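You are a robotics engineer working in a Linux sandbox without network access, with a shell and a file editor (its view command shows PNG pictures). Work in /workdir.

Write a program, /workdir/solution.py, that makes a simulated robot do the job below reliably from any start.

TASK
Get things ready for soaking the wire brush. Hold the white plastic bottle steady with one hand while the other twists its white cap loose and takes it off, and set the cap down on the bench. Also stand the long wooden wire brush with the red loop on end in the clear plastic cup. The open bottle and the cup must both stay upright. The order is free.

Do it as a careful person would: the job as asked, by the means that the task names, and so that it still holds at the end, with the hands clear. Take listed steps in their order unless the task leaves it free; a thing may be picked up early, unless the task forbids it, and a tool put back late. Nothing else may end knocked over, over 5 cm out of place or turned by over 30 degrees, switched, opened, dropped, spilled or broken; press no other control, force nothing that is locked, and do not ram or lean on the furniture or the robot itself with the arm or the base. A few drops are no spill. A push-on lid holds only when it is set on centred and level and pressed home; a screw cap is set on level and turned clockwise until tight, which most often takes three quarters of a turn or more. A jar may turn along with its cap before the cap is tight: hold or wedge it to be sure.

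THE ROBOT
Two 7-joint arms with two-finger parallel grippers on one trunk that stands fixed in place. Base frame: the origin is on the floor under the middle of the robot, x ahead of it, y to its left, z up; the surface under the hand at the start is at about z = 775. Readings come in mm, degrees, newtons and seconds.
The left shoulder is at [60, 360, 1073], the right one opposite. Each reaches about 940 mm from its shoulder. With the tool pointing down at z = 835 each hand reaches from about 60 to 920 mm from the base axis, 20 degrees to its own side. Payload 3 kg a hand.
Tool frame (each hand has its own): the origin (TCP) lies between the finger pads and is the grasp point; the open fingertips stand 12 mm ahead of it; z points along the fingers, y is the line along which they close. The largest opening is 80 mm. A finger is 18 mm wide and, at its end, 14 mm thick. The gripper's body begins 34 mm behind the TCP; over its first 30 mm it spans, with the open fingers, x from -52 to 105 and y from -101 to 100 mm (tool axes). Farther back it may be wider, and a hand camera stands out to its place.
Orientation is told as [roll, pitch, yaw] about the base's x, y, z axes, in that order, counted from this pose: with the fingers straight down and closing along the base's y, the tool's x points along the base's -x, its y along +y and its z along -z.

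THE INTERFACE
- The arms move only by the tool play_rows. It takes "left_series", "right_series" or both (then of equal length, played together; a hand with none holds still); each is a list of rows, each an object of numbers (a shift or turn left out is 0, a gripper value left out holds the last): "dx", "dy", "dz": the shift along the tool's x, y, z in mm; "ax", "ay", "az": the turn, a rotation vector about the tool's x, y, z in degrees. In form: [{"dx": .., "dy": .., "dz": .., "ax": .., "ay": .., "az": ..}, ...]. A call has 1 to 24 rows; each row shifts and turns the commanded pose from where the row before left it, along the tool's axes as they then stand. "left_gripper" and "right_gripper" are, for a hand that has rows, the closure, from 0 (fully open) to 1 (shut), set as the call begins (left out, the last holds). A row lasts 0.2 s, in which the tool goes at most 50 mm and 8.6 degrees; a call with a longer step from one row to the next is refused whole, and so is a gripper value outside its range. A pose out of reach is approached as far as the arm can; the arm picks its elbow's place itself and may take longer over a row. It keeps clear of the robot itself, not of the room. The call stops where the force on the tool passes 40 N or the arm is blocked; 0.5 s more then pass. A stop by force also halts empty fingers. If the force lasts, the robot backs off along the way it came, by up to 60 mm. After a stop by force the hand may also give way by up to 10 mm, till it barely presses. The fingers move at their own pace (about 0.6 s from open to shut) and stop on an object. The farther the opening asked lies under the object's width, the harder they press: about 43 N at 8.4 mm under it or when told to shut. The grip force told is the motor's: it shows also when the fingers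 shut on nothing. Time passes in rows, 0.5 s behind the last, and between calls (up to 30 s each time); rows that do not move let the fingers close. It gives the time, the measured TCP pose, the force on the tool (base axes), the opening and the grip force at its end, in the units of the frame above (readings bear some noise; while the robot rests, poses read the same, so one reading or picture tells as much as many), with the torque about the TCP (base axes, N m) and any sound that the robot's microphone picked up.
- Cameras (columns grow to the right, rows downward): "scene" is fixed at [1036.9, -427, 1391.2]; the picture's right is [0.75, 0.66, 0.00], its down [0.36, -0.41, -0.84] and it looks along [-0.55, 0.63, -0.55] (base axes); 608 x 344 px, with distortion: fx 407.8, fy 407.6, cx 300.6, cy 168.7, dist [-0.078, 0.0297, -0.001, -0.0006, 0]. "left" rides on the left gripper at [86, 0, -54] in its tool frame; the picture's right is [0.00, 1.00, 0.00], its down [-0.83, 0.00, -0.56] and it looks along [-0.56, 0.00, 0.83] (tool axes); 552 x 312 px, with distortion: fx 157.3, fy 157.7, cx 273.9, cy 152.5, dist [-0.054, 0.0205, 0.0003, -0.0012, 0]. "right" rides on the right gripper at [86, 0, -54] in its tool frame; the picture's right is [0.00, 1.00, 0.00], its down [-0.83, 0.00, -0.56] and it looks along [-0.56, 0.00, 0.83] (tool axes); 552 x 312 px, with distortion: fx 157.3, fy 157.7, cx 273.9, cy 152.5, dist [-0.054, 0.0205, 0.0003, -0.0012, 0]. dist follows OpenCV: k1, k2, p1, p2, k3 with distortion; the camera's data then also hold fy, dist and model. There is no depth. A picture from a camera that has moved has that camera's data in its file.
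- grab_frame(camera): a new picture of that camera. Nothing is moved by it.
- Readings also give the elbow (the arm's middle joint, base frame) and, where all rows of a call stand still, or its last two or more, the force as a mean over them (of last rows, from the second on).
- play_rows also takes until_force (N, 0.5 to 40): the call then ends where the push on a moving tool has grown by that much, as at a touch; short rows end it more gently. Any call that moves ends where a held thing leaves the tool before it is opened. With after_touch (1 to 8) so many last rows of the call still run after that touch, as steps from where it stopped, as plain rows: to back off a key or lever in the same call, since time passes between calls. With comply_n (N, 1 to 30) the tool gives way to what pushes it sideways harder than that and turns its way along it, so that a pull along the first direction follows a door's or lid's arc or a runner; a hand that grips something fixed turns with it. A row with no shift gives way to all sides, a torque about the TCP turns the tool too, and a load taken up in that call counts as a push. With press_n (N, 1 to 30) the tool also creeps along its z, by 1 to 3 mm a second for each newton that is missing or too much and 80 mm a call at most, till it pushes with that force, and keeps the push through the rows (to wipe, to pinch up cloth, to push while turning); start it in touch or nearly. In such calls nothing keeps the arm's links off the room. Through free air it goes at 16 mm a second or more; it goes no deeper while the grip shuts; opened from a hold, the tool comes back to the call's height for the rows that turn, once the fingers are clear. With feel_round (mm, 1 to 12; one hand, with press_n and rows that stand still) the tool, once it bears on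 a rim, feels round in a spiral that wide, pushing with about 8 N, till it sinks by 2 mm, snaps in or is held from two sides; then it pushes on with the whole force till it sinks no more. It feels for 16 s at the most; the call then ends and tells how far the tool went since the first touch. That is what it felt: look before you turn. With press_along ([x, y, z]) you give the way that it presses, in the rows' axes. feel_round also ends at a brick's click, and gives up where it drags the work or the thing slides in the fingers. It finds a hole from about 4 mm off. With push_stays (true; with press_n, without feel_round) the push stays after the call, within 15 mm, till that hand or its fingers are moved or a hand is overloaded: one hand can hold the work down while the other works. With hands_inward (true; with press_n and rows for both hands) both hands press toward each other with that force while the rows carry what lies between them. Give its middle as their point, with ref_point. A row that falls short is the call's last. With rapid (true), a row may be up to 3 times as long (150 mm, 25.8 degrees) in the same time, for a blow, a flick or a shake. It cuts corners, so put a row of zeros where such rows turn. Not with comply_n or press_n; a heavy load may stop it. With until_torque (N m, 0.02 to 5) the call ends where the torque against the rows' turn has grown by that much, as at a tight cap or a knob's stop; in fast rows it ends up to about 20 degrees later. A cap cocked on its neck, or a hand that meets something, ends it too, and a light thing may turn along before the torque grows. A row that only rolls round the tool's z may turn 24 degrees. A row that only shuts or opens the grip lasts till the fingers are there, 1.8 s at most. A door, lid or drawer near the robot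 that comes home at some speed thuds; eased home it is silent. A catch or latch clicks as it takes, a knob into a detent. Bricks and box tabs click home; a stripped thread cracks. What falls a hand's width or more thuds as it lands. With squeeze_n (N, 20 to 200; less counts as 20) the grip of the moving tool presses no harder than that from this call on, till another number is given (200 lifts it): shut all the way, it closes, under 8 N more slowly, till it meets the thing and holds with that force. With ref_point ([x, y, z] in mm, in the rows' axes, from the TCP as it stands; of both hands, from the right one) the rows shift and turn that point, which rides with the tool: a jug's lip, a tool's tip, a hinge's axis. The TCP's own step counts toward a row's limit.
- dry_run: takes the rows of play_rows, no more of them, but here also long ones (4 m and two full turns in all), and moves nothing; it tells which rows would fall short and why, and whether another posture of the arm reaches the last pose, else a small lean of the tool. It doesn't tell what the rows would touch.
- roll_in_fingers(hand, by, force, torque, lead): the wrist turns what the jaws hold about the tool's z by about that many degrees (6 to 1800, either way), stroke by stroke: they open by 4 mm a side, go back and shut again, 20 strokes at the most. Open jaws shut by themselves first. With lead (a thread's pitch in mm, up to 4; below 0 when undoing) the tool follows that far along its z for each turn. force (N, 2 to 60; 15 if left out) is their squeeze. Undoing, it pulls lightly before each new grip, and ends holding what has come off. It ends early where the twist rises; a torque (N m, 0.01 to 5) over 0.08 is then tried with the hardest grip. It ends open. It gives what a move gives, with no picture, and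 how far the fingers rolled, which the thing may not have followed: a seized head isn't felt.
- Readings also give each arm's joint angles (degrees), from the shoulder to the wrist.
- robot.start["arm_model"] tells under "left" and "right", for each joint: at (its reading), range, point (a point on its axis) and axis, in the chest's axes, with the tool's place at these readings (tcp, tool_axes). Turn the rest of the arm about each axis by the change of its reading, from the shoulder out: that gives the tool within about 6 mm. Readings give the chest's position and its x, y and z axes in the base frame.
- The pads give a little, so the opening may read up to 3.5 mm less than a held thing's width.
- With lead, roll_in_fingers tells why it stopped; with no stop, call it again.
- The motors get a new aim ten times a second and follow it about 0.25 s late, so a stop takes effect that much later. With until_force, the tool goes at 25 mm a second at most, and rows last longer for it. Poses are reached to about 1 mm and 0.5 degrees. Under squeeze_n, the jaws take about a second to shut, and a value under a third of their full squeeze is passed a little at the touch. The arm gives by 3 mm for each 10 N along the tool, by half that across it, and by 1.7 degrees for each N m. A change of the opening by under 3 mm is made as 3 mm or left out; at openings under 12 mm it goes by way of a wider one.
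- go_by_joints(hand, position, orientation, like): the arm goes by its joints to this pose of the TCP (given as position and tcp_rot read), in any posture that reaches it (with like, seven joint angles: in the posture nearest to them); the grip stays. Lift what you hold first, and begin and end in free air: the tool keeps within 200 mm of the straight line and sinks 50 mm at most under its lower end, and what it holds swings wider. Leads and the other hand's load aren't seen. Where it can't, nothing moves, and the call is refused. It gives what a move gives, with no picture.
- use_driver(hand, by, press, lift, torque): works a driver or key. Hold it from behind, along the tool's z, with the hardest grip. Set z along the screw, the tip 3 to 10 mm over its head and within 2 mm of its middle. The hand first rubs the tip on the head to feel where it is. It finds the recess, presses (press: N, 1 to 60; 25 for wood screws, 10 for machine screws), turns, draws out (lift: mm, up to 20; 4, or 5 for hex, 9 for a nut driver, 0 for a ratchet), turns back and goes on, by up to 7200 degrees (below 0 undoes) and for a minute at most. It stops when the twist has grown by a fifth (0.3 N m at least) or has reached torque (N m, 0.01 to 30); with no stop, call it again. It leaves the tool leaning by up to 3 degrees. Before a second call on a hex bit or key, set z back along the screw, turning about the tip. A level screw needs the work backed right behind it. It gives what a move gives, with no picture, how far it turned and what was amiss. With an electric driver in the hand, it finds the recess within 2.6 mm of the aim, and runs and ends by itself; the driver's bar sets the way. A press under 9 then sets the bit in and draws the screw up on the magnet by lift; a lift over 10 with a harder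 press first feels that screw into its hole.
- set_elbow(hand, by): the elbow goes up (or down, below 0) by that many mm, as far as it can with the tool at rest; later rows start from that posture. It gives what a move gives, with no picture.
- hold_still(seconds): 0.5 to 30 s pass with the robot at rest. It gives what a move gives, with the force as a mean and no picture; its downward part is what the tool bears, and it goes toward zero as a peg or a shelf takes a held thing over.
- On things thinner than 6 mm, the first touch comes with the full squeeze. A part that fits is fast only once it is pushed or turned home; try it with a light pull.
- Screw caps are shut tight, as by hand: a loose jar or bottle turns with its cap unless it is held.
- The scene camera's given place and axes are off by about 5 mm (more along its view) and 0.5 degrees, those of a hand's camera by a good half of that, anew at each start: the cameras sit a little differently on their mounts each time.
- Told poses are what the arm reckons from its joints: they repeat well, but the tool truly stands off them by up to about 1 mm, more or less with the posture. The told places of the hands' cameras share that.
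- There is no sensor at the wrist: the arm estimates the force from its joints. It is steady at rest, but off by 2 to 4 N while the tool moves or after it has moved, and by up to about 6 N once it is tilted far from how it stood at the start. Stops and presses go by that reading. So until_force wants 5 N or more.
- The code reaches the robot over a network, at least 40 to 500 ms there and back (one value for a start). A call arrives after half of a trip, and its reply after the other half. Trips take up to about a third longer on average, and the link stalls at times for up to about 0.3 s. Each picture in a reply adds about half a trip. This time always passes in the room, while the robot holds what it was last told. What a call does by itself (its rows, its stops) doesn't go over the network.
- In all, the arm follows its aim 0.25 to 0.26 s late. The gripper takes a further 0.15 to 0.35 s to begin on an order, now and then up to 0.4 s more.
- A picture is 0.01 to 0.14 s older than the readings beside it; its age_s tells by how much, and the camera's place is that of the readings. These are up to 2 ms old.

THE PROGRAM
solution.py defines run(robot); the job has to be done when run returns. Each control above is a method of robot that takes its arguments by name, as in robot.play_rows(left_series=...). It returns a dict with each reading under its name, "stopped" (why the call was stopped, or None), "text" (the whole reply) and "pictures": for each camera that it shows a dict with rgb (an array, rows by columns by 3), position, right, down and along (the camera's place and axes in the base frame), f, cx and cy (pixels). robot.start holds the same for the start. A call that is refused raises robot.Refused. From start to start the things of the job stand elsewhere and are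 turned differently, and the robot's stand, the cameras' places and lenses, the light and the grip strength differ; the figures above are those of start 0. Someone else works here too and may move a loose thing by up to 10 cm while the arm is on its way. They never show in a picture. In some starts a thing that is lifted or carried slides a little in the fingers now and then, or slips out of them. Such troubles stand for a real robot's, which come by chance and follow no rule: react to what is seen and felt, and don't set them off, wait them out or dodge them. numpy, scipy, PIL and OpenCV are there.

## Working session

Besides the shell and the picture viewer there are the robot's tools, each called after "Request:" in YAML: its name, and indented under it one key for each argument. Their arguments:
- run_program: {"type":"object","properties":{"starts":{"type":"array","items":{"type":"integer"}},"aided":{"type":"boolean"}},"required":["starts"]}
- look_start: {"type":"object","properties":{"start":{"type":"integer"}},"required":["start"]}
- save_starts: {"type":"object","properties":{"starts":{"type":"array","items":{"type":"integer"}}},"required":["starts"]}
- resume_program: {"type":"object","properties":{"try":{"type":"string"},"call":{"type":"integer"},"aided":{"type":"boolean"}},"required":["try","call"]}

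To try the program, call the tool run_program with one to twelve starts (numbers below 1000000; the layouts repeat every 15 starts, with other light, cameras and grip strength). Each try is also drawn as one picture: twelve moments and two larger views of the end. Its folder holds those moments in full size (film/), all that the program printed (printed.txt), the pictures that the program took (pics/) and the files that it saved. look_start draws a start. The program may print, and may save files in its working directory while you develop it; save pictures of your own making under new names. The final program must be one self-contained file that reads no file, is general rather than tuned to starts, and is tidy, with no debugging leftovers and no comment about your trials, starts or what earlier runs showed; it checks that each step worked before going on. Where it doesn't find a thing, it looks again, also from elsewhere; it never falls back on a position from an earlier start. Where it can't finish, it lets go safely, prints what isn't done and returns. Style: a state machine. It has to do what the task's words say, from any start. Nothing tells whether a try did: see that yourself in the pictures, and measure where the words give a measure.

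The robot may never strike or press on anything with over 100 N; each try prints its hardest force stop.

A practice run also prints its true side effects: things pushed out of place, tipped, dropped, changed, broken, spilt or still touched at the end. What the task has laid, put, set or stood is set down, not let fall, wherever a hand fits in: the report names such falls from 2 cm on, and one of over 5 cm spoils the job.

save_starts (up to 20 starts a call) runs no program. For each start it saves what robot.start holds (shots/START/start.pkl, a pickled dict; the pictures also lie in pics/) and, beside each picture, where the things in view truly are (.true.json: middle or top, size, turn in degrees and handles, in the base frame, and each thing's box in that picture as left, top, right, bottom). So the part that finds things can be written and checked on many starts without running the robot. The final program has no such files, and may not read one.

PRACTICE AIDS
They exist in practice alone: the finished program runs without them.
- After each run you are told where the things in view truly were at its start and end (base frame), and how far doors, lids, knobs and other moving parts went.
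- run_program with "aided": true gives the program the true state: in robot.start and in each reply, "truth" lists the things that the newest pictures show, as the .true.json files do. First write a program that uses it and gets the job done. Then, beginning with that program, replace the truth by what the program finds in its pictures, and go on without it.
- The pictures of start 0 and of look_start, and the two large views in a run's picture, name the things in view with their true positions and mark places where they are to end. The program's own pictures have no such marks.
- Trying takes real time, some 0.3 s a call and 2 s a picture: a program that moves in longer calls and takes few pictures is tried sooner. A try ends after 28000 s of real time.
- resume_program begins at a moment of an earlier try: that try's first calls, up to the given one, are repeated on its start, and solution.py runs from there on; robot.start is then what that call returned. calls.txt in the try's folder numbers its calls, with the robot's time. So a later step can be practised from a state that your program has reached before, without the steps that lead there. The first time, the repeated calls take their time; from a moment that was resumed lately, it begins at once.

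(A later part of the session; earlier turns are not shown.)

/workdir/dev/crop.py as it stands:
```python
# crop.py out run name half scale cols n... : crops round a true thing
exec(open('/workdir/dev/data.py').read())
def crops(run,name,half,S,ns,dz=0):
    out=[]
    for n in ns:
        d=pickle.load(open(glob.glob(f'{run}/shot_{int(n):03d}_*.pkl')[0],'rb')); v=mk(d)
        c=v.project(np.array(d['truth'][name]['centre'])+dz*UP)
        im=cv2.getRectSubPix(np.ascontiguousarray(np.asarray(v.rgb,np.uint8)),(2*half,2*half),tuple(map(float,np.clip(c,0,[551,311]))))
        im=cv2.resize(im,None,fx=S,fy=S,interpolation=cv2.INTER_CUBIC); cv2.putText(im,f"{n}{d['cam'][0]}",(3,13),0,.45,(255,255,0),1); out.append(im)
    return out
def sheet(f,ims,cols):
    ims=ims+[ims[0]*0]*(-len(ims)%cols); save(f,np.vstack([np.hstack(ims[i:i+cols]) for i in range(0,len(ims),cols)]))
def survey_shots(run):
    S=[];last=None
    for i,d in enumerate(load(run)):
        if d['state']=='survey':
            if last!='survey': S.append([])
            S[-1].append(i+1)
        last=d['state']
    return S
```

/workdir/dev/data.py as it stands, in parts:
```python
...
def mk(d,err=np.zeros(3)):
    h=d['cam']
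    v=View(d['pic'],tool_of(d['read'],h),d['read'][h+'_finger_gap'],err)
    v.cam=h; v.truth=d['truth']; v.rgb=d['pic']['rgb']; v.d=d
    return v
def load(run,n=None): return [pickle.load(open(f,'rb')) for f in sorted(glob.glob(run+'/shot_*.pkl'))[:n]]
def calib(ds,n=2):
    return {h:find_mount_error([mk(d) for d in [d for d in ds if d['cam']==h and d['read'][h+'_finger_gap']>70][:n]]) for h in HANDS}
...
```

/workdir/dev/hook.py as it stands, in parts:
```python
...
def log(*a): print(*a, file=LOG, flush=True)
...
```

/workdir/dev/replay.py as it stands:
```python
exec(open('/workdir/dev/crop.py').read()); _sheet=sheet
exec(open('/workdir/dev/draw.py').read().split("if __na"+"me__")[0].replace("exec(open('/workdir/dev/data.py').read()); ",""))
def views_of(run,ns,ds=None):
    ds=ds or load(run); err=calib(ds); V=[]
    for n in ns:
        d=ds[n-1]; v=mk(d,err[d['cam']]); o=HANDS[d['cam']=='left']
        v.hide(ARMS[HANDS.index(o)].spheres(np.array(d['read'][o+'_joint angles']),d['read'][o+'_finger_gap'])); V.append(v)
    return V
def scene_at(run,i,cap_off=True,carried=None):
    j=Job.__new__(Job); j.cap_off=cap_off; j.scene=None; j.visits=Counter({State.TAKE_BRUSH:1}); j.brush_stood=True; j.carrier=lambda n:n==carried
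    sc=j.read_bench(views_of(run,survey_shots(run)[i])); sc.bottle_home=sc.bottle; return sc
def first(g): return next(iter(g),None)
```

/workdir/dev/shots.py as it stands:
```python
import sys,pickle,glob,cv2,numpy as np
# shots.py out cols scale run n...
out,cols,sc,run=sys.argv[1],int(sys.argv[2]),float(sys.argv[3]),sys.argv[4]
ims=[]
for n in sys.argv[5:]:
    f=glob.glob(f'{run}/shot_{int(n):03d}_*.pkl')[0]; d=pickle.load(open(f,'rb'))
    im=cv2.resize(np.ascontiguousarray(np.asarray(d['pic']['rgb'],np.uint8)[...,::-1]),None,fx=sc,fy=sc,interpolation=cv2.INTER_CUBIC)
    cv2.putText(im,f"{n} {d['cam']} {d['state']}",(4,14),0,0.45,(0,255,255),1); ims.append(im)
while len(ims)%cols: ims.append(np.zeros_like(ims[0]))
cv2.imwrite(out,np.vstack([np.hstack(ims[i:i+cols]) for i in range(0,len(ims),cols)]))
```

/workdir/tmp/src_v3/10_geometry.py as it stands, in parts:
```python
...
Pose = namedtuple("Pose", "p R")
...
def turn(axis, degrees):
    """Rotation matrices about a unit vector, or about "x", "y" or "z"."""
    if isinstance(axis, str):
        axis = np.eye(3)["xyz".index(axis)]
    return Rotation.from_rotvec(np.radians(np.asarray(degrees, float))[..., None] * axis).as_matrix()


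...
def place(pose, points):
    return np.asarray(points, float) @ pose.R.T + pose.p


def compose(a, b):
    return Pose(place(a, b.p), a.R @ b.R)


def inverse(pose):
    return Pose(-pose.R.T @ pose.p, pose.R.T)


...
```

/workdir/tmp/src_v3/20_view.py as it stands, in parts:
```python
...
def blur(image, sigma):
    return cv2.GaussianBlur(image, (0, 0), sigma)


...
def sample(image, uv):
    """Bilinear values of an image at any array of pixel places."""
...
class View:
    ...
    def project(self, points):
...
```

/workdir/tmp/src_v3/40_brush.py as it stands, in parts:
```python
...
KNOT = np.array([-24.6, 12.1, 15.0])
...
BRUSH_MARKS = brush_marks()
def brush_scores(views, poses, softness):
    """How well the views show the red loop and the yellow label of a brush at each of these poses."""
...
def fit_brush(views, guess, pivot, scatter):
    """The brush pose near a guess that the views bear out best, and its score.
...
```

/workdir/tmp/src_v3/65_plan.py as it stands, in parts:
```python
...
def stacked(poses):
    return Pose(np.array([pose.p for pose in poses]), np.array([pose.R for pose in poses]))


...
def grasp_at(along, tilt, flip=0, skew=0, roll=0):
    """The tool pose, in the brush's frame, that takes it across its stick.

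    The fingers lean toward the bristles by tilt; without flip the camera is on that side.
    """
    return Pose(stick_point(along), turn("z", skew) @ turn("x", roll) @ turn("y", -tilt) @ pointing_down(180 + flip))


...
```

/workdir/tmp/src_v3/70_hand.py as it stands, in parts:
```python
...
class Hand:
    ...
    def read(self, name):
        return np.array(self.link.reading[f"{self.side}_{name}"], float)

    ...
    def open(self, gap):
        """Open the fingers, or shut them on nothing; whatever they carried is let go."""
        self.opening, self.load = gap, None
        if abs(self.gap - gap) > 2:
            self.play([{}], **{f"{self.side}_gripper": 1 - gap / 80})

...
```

View /workdir/tmp/a.png

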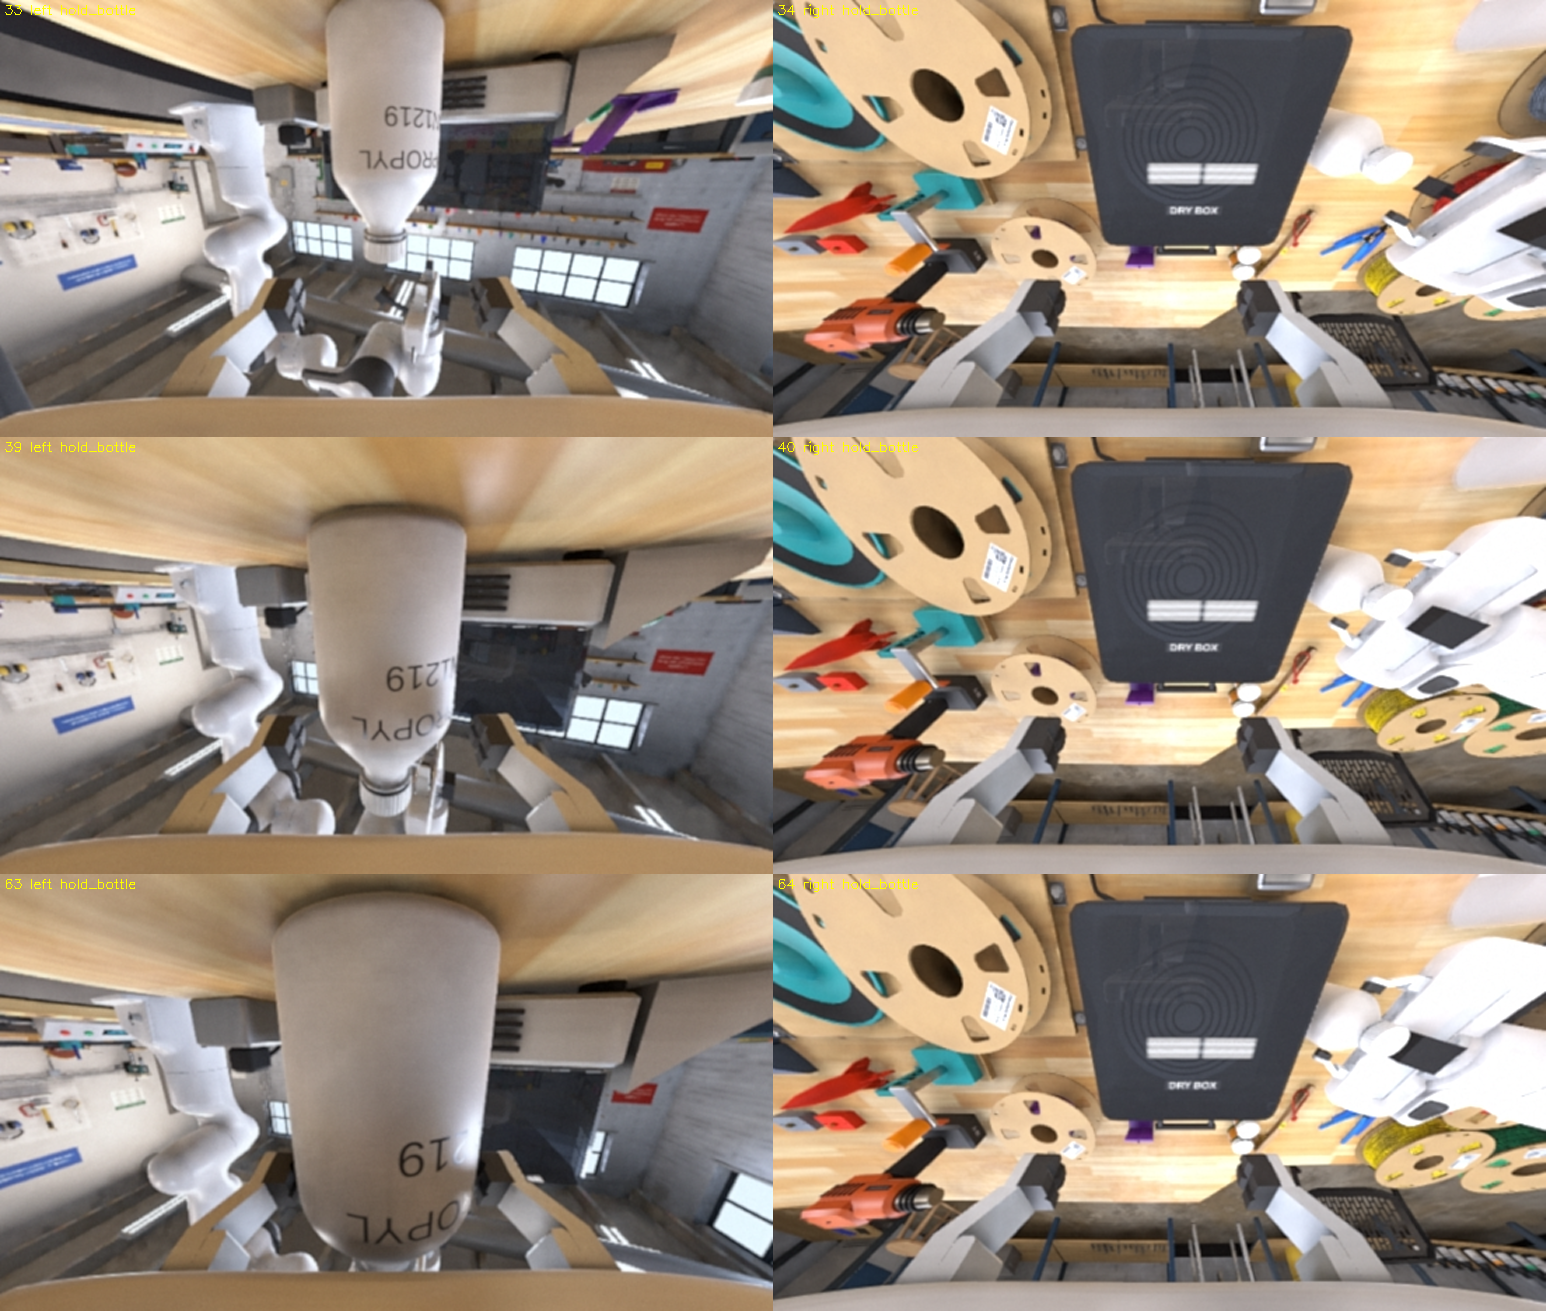

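```bash
cd /workdir; awk '/== take_brush/{p=1} /== stand_brush/{p=0} p' runs/037_start115/log.txt | grep -v 'round ' | tail -75 | cut -c1-250
```

```text
   shot 87 left
   shot 88 right
    fit_brush [693.5   4.9 775. ] score 0.87 centre [693.5   4.9 786. ] truth [693.0, 3.0, 786.0] turn [ 0.   0.  -0.4] tipshift [ 0.6 -0.3  0. ]
   q [26.8 51.1 -2.3 83.8 19.5 46.  80.2] brush (array([30.2,  2.9, 14.8]), 'flip', 1)
   347s play_rows left [698.9  34.9 789.7] F=[-0.4 -0.3  2.4] gap=15.0 L7=23  
   347s play_rows left [698.9  34.9 789.7] F=[-0.3 -0.4  2.1] gap=15.0 L7=23  
   351s play_rows right [ 398.7 -481.  1178.1] F=[0.4 0.7 0.9] gap=79.9   
   352s play_rows right [ 400.3 -481.  1180. ] F=[-0.6 -0.8  0.6] gap=79.9   
   355s play_rows left [697.1  33.9 888.5] F=[ 1.6  0.3 -0.6] gap=15.0   
   358s play_rows left [698.6  33.3 976.1] F=[ 0.  -0.6 -1.7] gap=15.0   
   cpu 2.4
== choose
   cpu 1.2
== pass_brush
   route left merit 46 [array([650.3,  32.1, 980.4]), array([602.1,  30.9, 995.4]), array([ 553.8,   29.8, 1013.4])] [array([ 553.8,   29.8, 1013.4]), array([ 553.8,   29.8, 1013.4]), array([ 582.7,   76.9, 1056.3]), array([ 582.7,  196.9, 1056.3])] 
   361s play_rows left [ 554.4   30.  1013.4] F=[ 3.3  0.7 -0.4] gap=15.0   
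   362s play_rows left [ 553.8   29.2 1013.5] F=[ 3.5  1.1 -0.2] gap=15.0   
   route right merit 29 [] [array([ 424.3, -209.3, 1180. ]), array([ 424.3, -209.3, 1143.3]), array([ 480.7, -111.7, 1102.2]), array([ 518.3,  -46.6, 1074.9])] yaw -120 q [ 15.3  -9.5  15.3 140.7 122.3  34.4  44.2]
   364s play_rows right [ 400.4 -480.8 1180.1] F=[ 0.5 -1.5  1.1] gap=56.0   
   367s go_by_joints right [ 424.4 -209.2 1180.4] F=[3.  1.9 1.5] gap=56.0   
   368s play_rows right [ 424.9 -209.5 1142.2] F=[3.9 1.7 0.6] gap=56.0   
   shot 89 left
   371s play_rows right [ 475.4 -119.9 1105.7] F=[3.1 3.  1.3] gap=56.0   
   shot 90 right
    fit_brush [ 537.5    1.1 1014.5] score 0.68 centre [ 540.     5.4 1024.3] truth [540.0, 6.0, 1032.0] turn [  0.3 -13.2  -3.4] tipshift [ 8.7  8.1 13.7]
   373s play_rows right [ 478.6  -94.6 1061.4] F=[2.6 4.1 1. ] gap=56.0   
   shot 91 right
    fit_brush [ 537.5    1.1 1014.7] score 0.57 centre [ 539.9    5.4 1024.6] truth [540.0, 5.0, 1032.0] turn [-0.4 -0.8  0.2] tipshift [0.1 1.  1.6]
   374s play_rows right [ 479.9  -94.9 1059.8] F=[ 3.1  3.1 -0.4] gap=56.0   
   377s play_rows right [ 506.3  -52.  1054.5] F=[2.5 1.6 0.3] gap=56.0  G 
   q [ 14.   -8.2  13.8 148.  141.3  50.9  23.8] brush None
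   378s play_rows right [ 506.3  -52.1 1054.5] F=[2.9 1.6 0.7] gap=0.0   
   379s play_rows right [ 506.3  -52.1 1054.5] F=[2.9 1.5 0.7] gap=0.0   
!! the right fingers are 0 mm apart, so they don't hold the brush
   cpu 0.7
== back_off
   381s play_rows right [ 506.3  -52.1 1054.5] F=[2.9 1.3 0.8] gap=56.4   
   382s play_rows right [ 480.3  -95.1 1059.5] F=[ 0.8  3.5 -0.6] gap=56.4   
   384s play_rows right [ 475.3 -119.9 1106. ] F=[ 2.6  2.7 -1.2] gap=56.4   
   385s play_rows right [ 424.  -209.  1141.9] F=[3.9 4.1 0.6] gap=56.4   
   387s play_rows right [ 425.4 -210.5 1181.5] F=[ 1.8  2.3 -0.1] gap=56.4   
   388s play_rows right [ 424.6 -207.9 1180.2] F=[2.1 1.9 0.1] gap=56.4   
   391s go_by_joints right [ 399.8 -480.5 1179.9] F=[-0.2 -1.2  0.5] gap=56.4   
   cpu 0.0
== choose
   cpu 1.7
== pass_brush
   route left merit 46 [array([553.9,  29.1, 991.8]), array([554.3,  28.9, 989.4]), array([554.7,  28.8, 991.4])] [array([554.7,  28.8, 991.4]), array([554.7,  28.8, 991.4]), array([ 580.3,   72.4, 1039.9]), array([ 580.3,  192.4, 1039.9])] yaw 58 q 
   394s play_rows left [554.8  29.  991.2] F=[ 0.2  1.  -0.7] gap=15.0   
   395s play_rows left [554.5  29.1 991.2] F=[ 0.3  0.7 -0.2] gap=15.0   
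   route right merit 41 [] [array([ 434.1, -192.4, 1180. ]), array([ 434.1, -192.4, 1150.2]), array([ 480.1, -112.8, 1073.1]), array([ 510.7,  -59.7, 1021.6])] yaw -120 q [-23.8  -9.8  57.3 140.5  99.4  26.1  68.2]
   399s go_by_joints right [ 434.2 -192.  1180.2] F=[ 3.1  1.3 -0.4] gap=56.4   
   400s play_rows right [ 434.6 -193.1 1149.9] F=[2.5 0.5 1.8] gap=56.4   
   shot 92 left
   402s play_rows right [ 475.9 -118.8 1079.2] F=[2.8 0.5 0.1] gap=56.4   
   shot 93 right
    fit_brush [538.9  -1.1 996.4] score 0.86 centre [ 541.8    4.3 1005.5] truth [542.0, 3.0, 1006.0] turn [-1.2 14.2 -1. ] tipshift [ -4.4 -11.  -15.9]
   404s play_rows right [ 497.4  -76.6 1084.9] F=[0.6 0.8 0.3] gap=56.4   
   shot 94 right
    fit_brush [538.7  -1.4 996.2] score 0.86 centre [ 541.6    4.1 1005.3] truth [542.0, 3.0, 1006.0] turn [-0.1  0.3  0. ] tipshift [-0.4 -0.5 -0.6]
   406s play_rows right [ 497.3  -76.6 1085.1] F=[-0.1  0.9  0.4] gap=56.4   
   409s play_rows right [ 512.7  -50.7 1044.4] F=[-0.1  1.   2.1] gap=56.4  G 
   q [-14.2 -10.3  49.5 139.5  59.1  22.9 106.4] brush None
   410s play_rows right [ 512.9  -50.9 1044.6] F=[ 0.8 -0.1  1.4] gap=26.2   
   411s play_rows right [ 512.9  -50.9 1044.6] F=[ 0.9 -0.3  1.5] gap=26.2   
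   412s play_rows left [554.5  28.9 991.2] F=[1.7 0.9 0.1] gap=42.0   
   415s play_rows left [ 580.6   72.4 1040.3] F=[1.9 0.3 0.3] gap=42.0   
   417s play_rows left [ 579.5  192.4 1039.9] F=[ 1.2 -0.5 -0.2] gap=42.0   
   418s play_rows left [ 579.5  192.2 1100. ] F=[ 1.2  0.9 -1.4] gap=42.0   
   421s go_by_joints left [ 400.1  480.2 1179.7] F=[ 1.5 -1.5  0.6] gap=42.0   
   shot 95 right
    fit_brush [537.1  -1.6 995. ] score 0.91 centre [ 540.4    3.9 1004. ] truth [541.0, 3.0, 1006.0] turn [ 1.2  1.  -0.3] tipshift [-0.9 -1.8 -2.4]
   cpu 0.8
== choose
   cpu 0.3
```

```bash
cd /workdir; python dev/shots.py tmp/a.png 2 1.4 runs/037_start115 89 90 91 93
```

```text
(no output)
```

View /workdir/tmp/a.png

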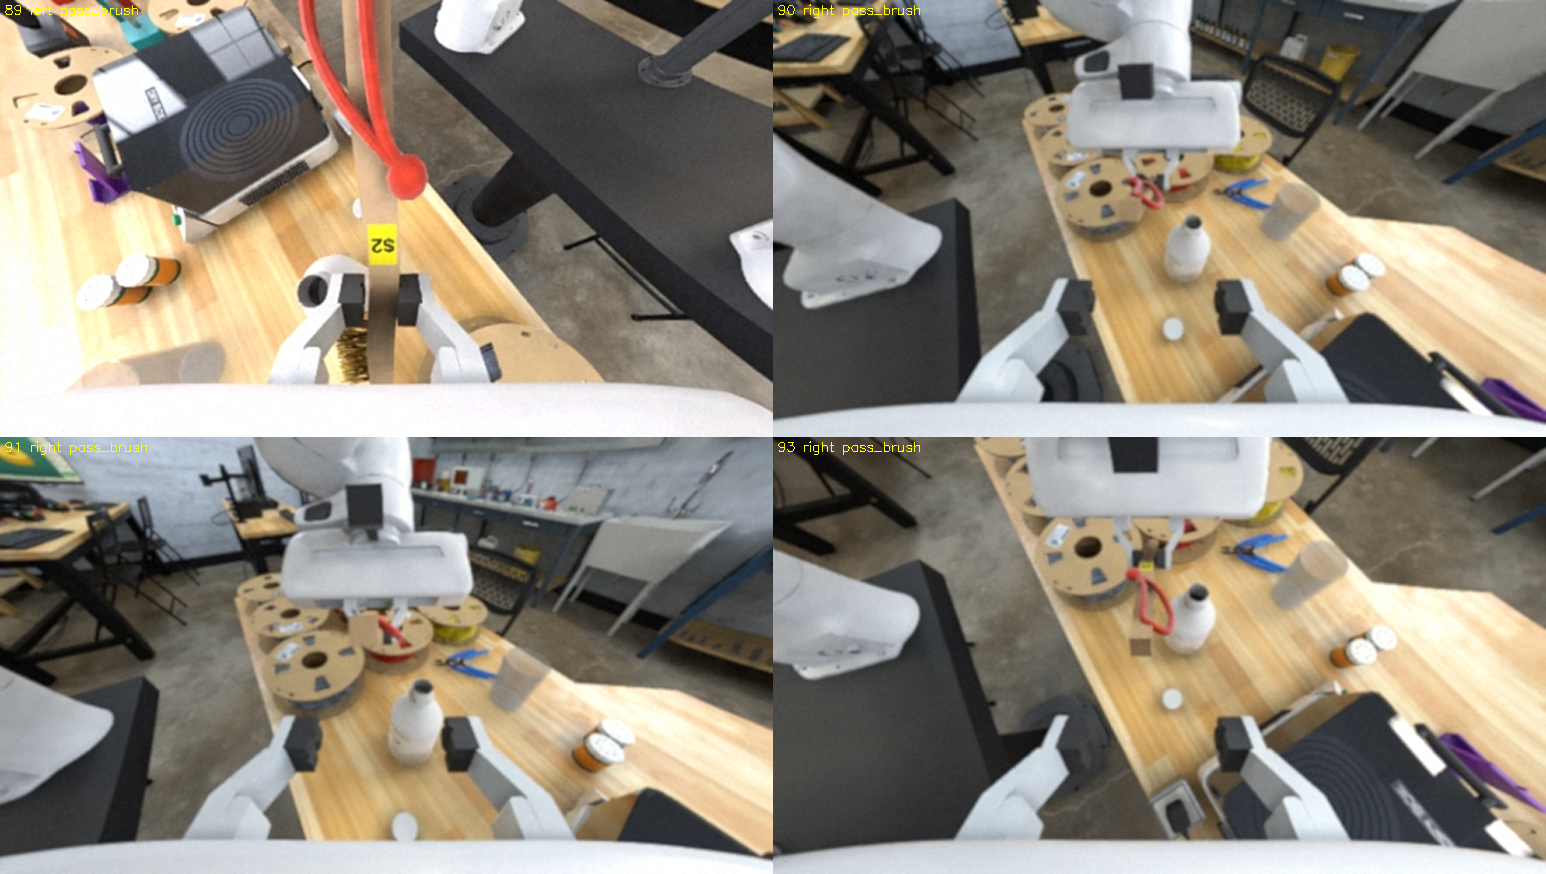

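```bash
cd /workdir; cat > tmp/pass1.py <<'E'
exec(open('/workdir/dev/replay.py').read())
import os
# collect pass view sets
out=[]
for run in sorted(glob.glob('runs/03[3-7]_*'))+sorted(glob.glob('runs/02[5-9]_*'))+sorted(glob.glob('runs/03[0-2]_*')):
    if not os.path.exists(run+'/log.txt'): continue
    L=open(run+'/log.txt').read().split('\n')
    if '== pass_brush' not in L or L[0]!='== prepare': continue
    ds=load(run); err=calib(ds)
    for i,l in enumerate(L):
        if l!='== pass_brush': continue
        shots=[];fit=None
        for m in L[i+1:]:
            if m.startswith('=='): break
            if m.startswith('   shot'): shots.append(int(m.split()[1]))
        if len(shots)<3: continue
        ql=[m for m in L[:i] if re.match(r"\s+q .*brush.*array",m)][-1]
        at=np.array([float(x) for x in re.search(r'array\(\[(.*?)\]',ql)[1].split(',')])
        out.append(dict(run=run,shots=[ds[n-1] for n in shots[:3]],err=err,at=at,flip=int(ql.strip()[-2])))
        print(run,shots,at,out[-1]['flip'],flush=True)
pickle.dump(out,open('tmp/passes.pkl','wb'))
E
OMP_NUM_THREADS=1 python tmp/pass1.py; cat tmp/mc/drop.txt | grep -c OK; grep BAD tmp/mc/drop.txt
```

```text
23
11 11 BAD 11s NONE[10s]
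19 4 BAD 17s NONE[17s]Traceback (most recent call last):
  File "/workdir/tmp/pass1.py", line 17, in <module>
    ql=[m for m in L[:i] if re.match(r"\s+q .*brush.*array",m)][-1]
       ~~~~~~~~~~~~~~~~~~~~~~~~~~~~~~~~~~~~~~~~~~~~~~~~~~~~~~~~^^^^
IndexError: list index out of range
```

```bash
cd /workdir; sed -i 's/ql=\[m for m in L\[:i\] if re.match(r"\\s+q .\*brush.\*array",m)\]\[-1\]/ql=([None]+[m for m in L[:i] if re.match(r"\\s+q .*brush.*array",m)])[-1]\n        if not ql: continue/' tmp/pass1.py; OMP_NUM_THREADS=1 python tmp/pass1.py
```

```text
runs/034_start106 [129, 130, 131, 132] [-8.8  3.6 15.6] 0
runs/034_start13 [65, 66, 67, 68] [ 2.6  2.9 14.6] 1
runs/037_start105 [89, 90, 91, 92] [-7.8  2.5 15.6] 1
runs/037_start111 [87, 88, 89, 90] [83.3 -7.4 13. ] 1
runs/037_start113 [85, 86, 87, 88] [84.3 -6.9 14.9] 1
runs/037_start115 [89, 90, 91] [30.2  2.9 14.8] 1
runs/037_start115 [92, 93, 94, 95] [30.2  2.9 14.8] 1
runs/037_start116 [109, 110, 111, 112] [84.4 -7.7 15.3] 1
```

```bash
cd /workdir; cat > tmp/pass2.py <<'E'
exec(open('/workdir/dev/replay.py').read())
P=pickle.load(open('tmp/passes.pkl','rb'))
SC=(3,1.5,2,4,9,5)
for p in P:
    V=[mk(d,p['err'][d['cam']]) for d in p['shots']]; tool=V[0].tool
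    fits=[]
    for tilt in range(-40,41,5):
        g=grasp_at(p['at'][0],tilt,180*p['flip']); g=Pose(p['at'],g.R)
        fits.append(fit_brush(V,compose(tool,inverse(g)),p['at'],SC)+(tilt,))
    best=max(fits,key=lambda f:f[1]); p['true']=tuple(best[0])
    print(p['run'],f'{best[1]:.2f}',place(best[0],[0,0,11]),p['shots'][0]['truth']['brass brush']['centre'],[round(float(f[1]),2) for f in fits],flush=True)
pickle.dump(P,open('tmp/passes.pkl','wb'))
E
OMP_NUM_THREADS=1 python tmp/pass2.py
```

```text
runs/034_start106 0.77 [622.3   0.3 991. ] [622.0, -2.0, 992.0] [0.67, 0.77, 0.76, 0.77, 0.77, 0.77, 0.77, 0.77, 0.77, 0.77, 0.77, 0.77, 0.77, 0.77, 0.77, 0.77, 0.77]
runs/034_start13 0.80 [621.1   4.9 992.3] [621.0, 5.0, 991.0] [0.79, 0.79, 0.8, 0.79, 0.8, 0.8, 0.8, 0.8, 0.8, 0.8, 0.8, 0.8, 0.8, 0.8, 0.8, 0.8, 0.8]
runs/037_start105 0.83 [ 619.4    5.4 1001.5] [621.0, 4.0, 1002.0] [0.83, 0.83, 0.83, 0.83, 0.83, 0.83, 0.83, 0.83, 0.83, 0.83, 0.83, 0.83, 0.83, 0.83, 0.83, 0.83, 0.81]
runs/037_start111 0.83 [539.9  -6.7 993.7] [540.0, -7.0, 993.0] [0.83, 0.83, 0.83, 0.83, 0.83, 0.83, 0.83, 0.83, 0.83, 0.82, 0.82, 0.83, 0.83, 0.82, 0.83, 0.82, 0.82]
runs/037_start113 0.83 [ 621.2   -9.3 1031.7] [620.0, -7.0, 1030.0] [0.83, 0.83, 0.83, 0.83, 0.83, 0.83, 0.83, 0.83, 0.83, 0.83, 0.83, 0.83, 0.83, 0.83, 0.83, 0.83, 0.65]
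runs/037_start115 0.68 [ 540.8    6.5 1029.7] [540.0, 5.0, 1032.0] [0.57, 0.57, 0.57, 0.57, 0.57, 0.57, 0.57, 0.62, 0.62, 0.62, 0.68, 0.68, 0.68, 0.68, 0.68, 0.68, 0.67]
runs/037_start115 0.86 [ 541.7    4.  1005.2] [542.0, 2.0, 1006.0] [0.86, 0.86, 0.86, 0.86, 0.86, 0.86, 0.86, 0.86, 0.86, 0.86, 0.86, 0.86, 0.86, 0.86, 0.86, 0.86, 0.86]
runs/037_start116 0.81 [619.3   2.8 963.2] [616.0, 3.0, 962.0] [0.81, 0.81, 0.81, 0.81, 0.81, 0.81, 0.81, 0.81, 0.81, 0.81, 0.81, 0.81, 0.81, 0.81, 0.81, 0.81, 0.5]
```

```bash
cd /workdir; cat > tmp/pass3.py <<'E'
exec(open('/workdir/dev/replay.py').read())
P=pickle.load(open('tmp/passes.pkl','rb'))
SC=(3,1.5,2,4,9,5)
p=P[5]; V=[mk(d,p['err'][d['cam']]) for d in p['shots']]; T=Pose(*p['true']); T2=compose(compose(V[0].tool,inverse(mk(P[6]['shots'][0]).tool)),Pose(*P[6]['true']))
print('T vs T2',Rotation.from_matrix(T2.R.T@T.R).as_rotvec(degrees=True),T.p-T2.p)
for n in (1,2,3):
  for d in (-12,-6,0,6,12):
    g=compose(T2,Pose(p['at']-turn('y',d)@p['at'],turn('y',d)))
    t=time.time(); f,s=fit_brush(V[:n],g,p['at'],SC); print(n,d,f'{s:.2f}',Rotation.from_matrix(T2.R.T@f.R).as_rotvec(degrees=True),place(f,[-73,0,8])-place(T2,[-73,0,8]),f'{time.time()-t:.2f}')
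print([brush_scores([v],stacked([T2]),0) for v in V])
E
OMP_NUM_THREADS=1 python tmp/pass3.py
```

```text
T vs T2 [-0.9  0.6 -0.5] [ 0.7 -0.5 -0.8]
1 -12 0.78 [ -0.8 -14.5   1.2] [ -3.9 -11.1 -22.5] 0.17
1 -6 0.78 [ -0.7 -14.5   1.2] [ -3.9 -11.1 -22.5] 0.17
1 0 0.78 [ -0.4 -14.3   1.2] [ -3.8 -11.  -22.2] 0.17
1 6 0.78 [ -2.4 -14.    0.9] [ -3.7 -10.9 -22. ] 0.16
1 12 0.89 [-2.6 -6.1  2.1] [  0.5  -6.6 -10. ] 0.17
2 -12 0.68 [  0.4 -14.3   1.2] [ -3.7 -10.6 -21.6] 0.33
2 -6 0.68 [  0.8 -14.1   1.2] [ -3.8 -10.5 -21.5] 0.32
2 0 0.68 [  0.4 -14.    1.2] [ -3.7 -10.4 -21.5] 0.32
2 6 0.69 [ -1.6 -14.1   1. ] [ -3.5 -10.6 -21.6] 0.32
2 12 0.70 [ -2.1 -13.4   1.7] [ -2.4 -10.8 -20.5] 0.32
3 -12 0.57 [  0.6 -14.6   1.2] [ -3.8 -10.9 -22. ] 0.46
3 -6 0.57 [ -1.2 -14.2   1. ] [ -3.5 -10.6 -21.5] 0.46
3 0 0.56 [  0.5 -14.1   1.2] [ -3.8 -10.6 -21.8] 0.48
3 6 0.62 [-4.8 -9.7  2.3] [ -0.4  -9.4 -15.2] 0.48
3 12 0.62 [-4.9 -9.6  2.3] [ -0.5  -9.6 -15.2] 0.51
[array([0.9]), array([0.2]), array([0.1])]
```

```bash
cd /workdir; cat tmp/incup.py; cat > tmp/var.py <<'E'
def hidden(poses, origin, points):
    eye = ((origin - poses.p)[:, None] @ poses.R).astype(np.float32)
    way = 1/(eye - points.astype(np.float32))
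    a, b = ((np.float32(corner) - points.astype(np.float32)) * way for corner in ((-103, -5, 2), (103, 7, 12)))
    return np.maximum(np.minimum(a, b).max(-1), 0) < np.maximum(a, b).min(-1)
def make(perpose, occl, floor=0.1):
    def brush_scores(views, poses, softness):
        found = seen = 0
        for view, (cue, (points, weights)) in itertools.product(views, BRUSH_MARKS.items()):
            uv = view.project(points @ poses.R.transpose(0, 2, 1) + poses.p[:, None])
            detail = view.detail(poses.R[0] @ KNOT + poses.p[0])
            picture = blur(getattr(view, cue) * view.open, max(softness * detail, 0.4))
            vis = ~hidden(poses, view.origin, points) if occl else np.ones((1,len(points)))
            found = found + detail ** 2 * (sample(picture, uv)*vis) @ weights
            s = sample(view.open, uv)*vis if perpose else sample(view.open, uv[0])*vis[0]
            seen = seen + detail ** 2 * (floor + s) @ np.maximum(weights, 0)
        return found / seen
    return brush_scores
E
cat > tmp/pass4.py <<'E'
exec(open('/workdir/dev/replay.py').read()); exec(open('/workdir/tmp/var.py').read())
P=pickle.load(open('tmp/passes.pkl','rb'))
SC=(3,1.5,2,4,9,5)
VV=[[mk(d,p['err'][d['cam']]) for d in p['shots']] for p in P]
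P[5]['true']=compose(compose(VV[5][0].tool,inverse(VV[6][0].tool)),Pose(*P[6]['true']))
for var in eval(sys.argv[1]):
  brush_scores=make(*var); t=time.time(); print(var)
  for p,V in zip(P,VV):
    T=Pose(*p['true']); o=[]
    for n in (2,3):
      E=[];S=[]
      for d in (-15,-6,0,6,15):
        R=turn('y',d)@turn('z',3); g=compose(T,Pose(p['at']-R@p['at']+[2,1,-1],R))
        f,s=fit_brush(V[:n],g,p['at'],SC); E.append(np.linalg.norm(place(f,[-73,0,8])-place(T,[-73,0,8]))); S.append(s)
      o.append(f'{np.array(E)} {min(S):.2f}')
    print('  ',*o,flush=True)
  print(time.time()-t)
E
export OMP_NUM_THREADS=1; python tmp/pass4.py '[(0,0),(1,0)]' > tmp/a.txt & python tmp/pass4.py '[(1,1),(0,1)]' > tmp/b.txt; wait; cat tmp/a.txt tmp/b.txt
```

```text
exec(open('/workdir/dev/data.py').read())
import os
for run in sorted(glob.glob('runs/0*')):
    fs=sorted(glob.glob(run+'/shot_*.pkl'))
    if not fs or not os.path.exists(run+'/log.txt'): continue
    ds=[pickle.load(open(f,'rb')) for f in fs]
    if 'state' not in ds[0]: continue
    groups=[list(g) for k,g in itertools.groupby(ds,key=lambda d:d['state']) if k=='survey']
    if not groups: continue
    vs=[mk(d) for d in ds[:2]]; err={v.cam:find_mount_error([v])[0] for v in vs}
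    if len(err)<2: continue
    for g in ([groups[0],groups[-1]] if len(groups)>1 else groups):
        views=[mk(d,err[d['cam']]) for d in g[:6]]; t=g[min(5,len(g)-1)]['truth']
        cup=np.array(t['rinse cup']['centre']); b=np.array(t['brass brush']['centre'])
        points = np.vstack([square_grid(at_height(cup, z), 78, 3) for z in range(894, 966, 3)])
        red, seen = np.array([view.read("red", points) for view in views]).transpose(1, 0, 2)
        ag=((red>0.5)*seen).sum(0); s=seen.sum(0)
        print(run[5:], 'IN ' if b[2]>860 and distance(b,cup)<50 else 'out', cup[:2], b[2], 'old',((ag>=3)&(ag>=s-1)).sum(), [int((ag>=k).sum()) for k in (3,4,5)], 'share',[int(((ag>=3)&(ag>k*s)).sum()) for k in (0.5,0.6,0.7)],flush=True)
(0, 0)
   [1.3 0.5 0.4 0.4 0.4] 0.77 [0.8 1.  0.9 0.8 0.6] 0.77
   [1.7 1.7 1.6 1.3 1.5] 0.82 [0.9 0.8 0.7 0.7 0.8] 0.80
   [0.9 0.7 0.6 0.6 0.3] 0.85 [0.2 0.1 0.1 0.1 0.1] 0.83
   [2.9 2.7 2.9 2.8 2.8] 0.80 [1.1 2.6 2.6 2.5 2.7] 0.83
   [0.7 0.7 0.6 0.6 0.5] 0.80 [1.  0.7 0.8 0.5 0.5] 0.83
   [24.5 24.3 24.1 23.2 15.5] 0.68 [24.1 23.9 17.9 17.8 18. ] 0.57
   [0.6 0.4 0.4 0.4 0.4] 0.86 [0.3 0.4 0.3 0.2 0.3] 0.86
   [0.3 0.5 0.5 0.5 0.5] 0.79 [0.3 0.3 0.6 0.2 0.6] 0.81
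38.497814416885376
(1, 0)
   [0.8 0.9 0.9 1.  1.1] 0.78 [0.3 0.2 0.3 0.2 0.2] 0.78
   [1.  1.7 1.7 1.  0.9] 0.82 [0.8 0.7 0.7 0.7 0.7] 0.80
   [2.8 3.1 2.9 2.8 1.2] 0.84 [3.1 0.3 0.5 0.5 0.4] 0.82
   [2.7 2.7 2.9 2.8 2.8] 0.80 [0.9 2.6 2.6 2.5 2.7] 0.83
   [1.2 0.9 0.8 0.6 0.6] 0.80 [1.  0.9 0.6 0.5 0.4] 0.83
   [1.  0.7 0.7 0.9 0.8] 0.79 [0.7 0.5 0.5 0.5 0.6] 0.67
   [0.5 0.3 0.3 0.3 0.4] 0.86 [0.4 0.2 0.3 0.2 0.2] 0.86
   [0.3 0.5 0.5 0.5 0.5] 0.79 [0.5 0.3 0.6 0.2 0.6] 0.81
39.998913526535034
(1, 1)
   [0.9 0.8 0.9 0.9 1. ] 0.78 [0.2 0.2 0.2 0.2 0.3] 0.78
   [1.  1.6 1.  1.  0.8] 0.82 [0.7 0.7 0.7 0.5 0.5] 0.79
   [1.2 0.9 1.1 3.  1. ] 0.84 [0.6 0.4 0.4 0.5 0.5] 0.82
   [2.7 2.8 2.8 2.9 3.1] 0.80 [0.8 2.5 2.5 2.7 2.7] 0.83
   [0.7 0.8 0.6 0.6 0.5] 0.80 [0.9 0.6 0.7 0.5 0.5] 0.83
   [ 0.9 12.3 12.5 12.5 14.5] 0.79 [ 3.9  1.9  2.  12.3 14.4] 0.76
   [0.5 0.4 0.3 0.3 0.3] 0.86 [0.4 0.3 0.4 0.1 0.1] 0.86
   [0.3 0.4 0.6 0.5 0.5] 0.79 [0.2 0.4 0.4 0.7 0.6] 0.81
78.652836561203
(0, 1)
   [1.4 0.5 0.5 0.3 0.6] 0.76 [1.1 0.9 0.9 0.9 0.6] 0.77
   [0.9 1.5 0.9 1.  1.5] 0.82 [1.  0.7 0.8 0.7 0.6] 0.79
   [1.  0.9 0.8 0.7 0.8] 0.84 [0.4 0.2 0.2 0.2 0. ] 0.82
   [2.7 2.8 2.8 2.9 3.1] 0.80 [0.9 2.5 2.5 2.7 2.7] 0.83
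   [0.8 0.7 0.7 0.6 0.5] 0.80 [0.9 0.7 0.7 0.5 0.5] 0.83
   [23.2 23.2 23.3 23.1 15.6] 0.70 [23.9 24.  17.9 18.1 18. ] 0.58
   [0.6 0.6 0.5 0.5 0.4] 0.86 [0.5 0.4 0.4 0.2 0.3] 0.86
   [0.4 0.4 0.6 0.5 0.5] 0.79 [0.3 0.3 0.4 0.7 0.6] 0.81
70.05221557617188<string>:3: RuntimeWarning: divide by zero encountered in divide
```

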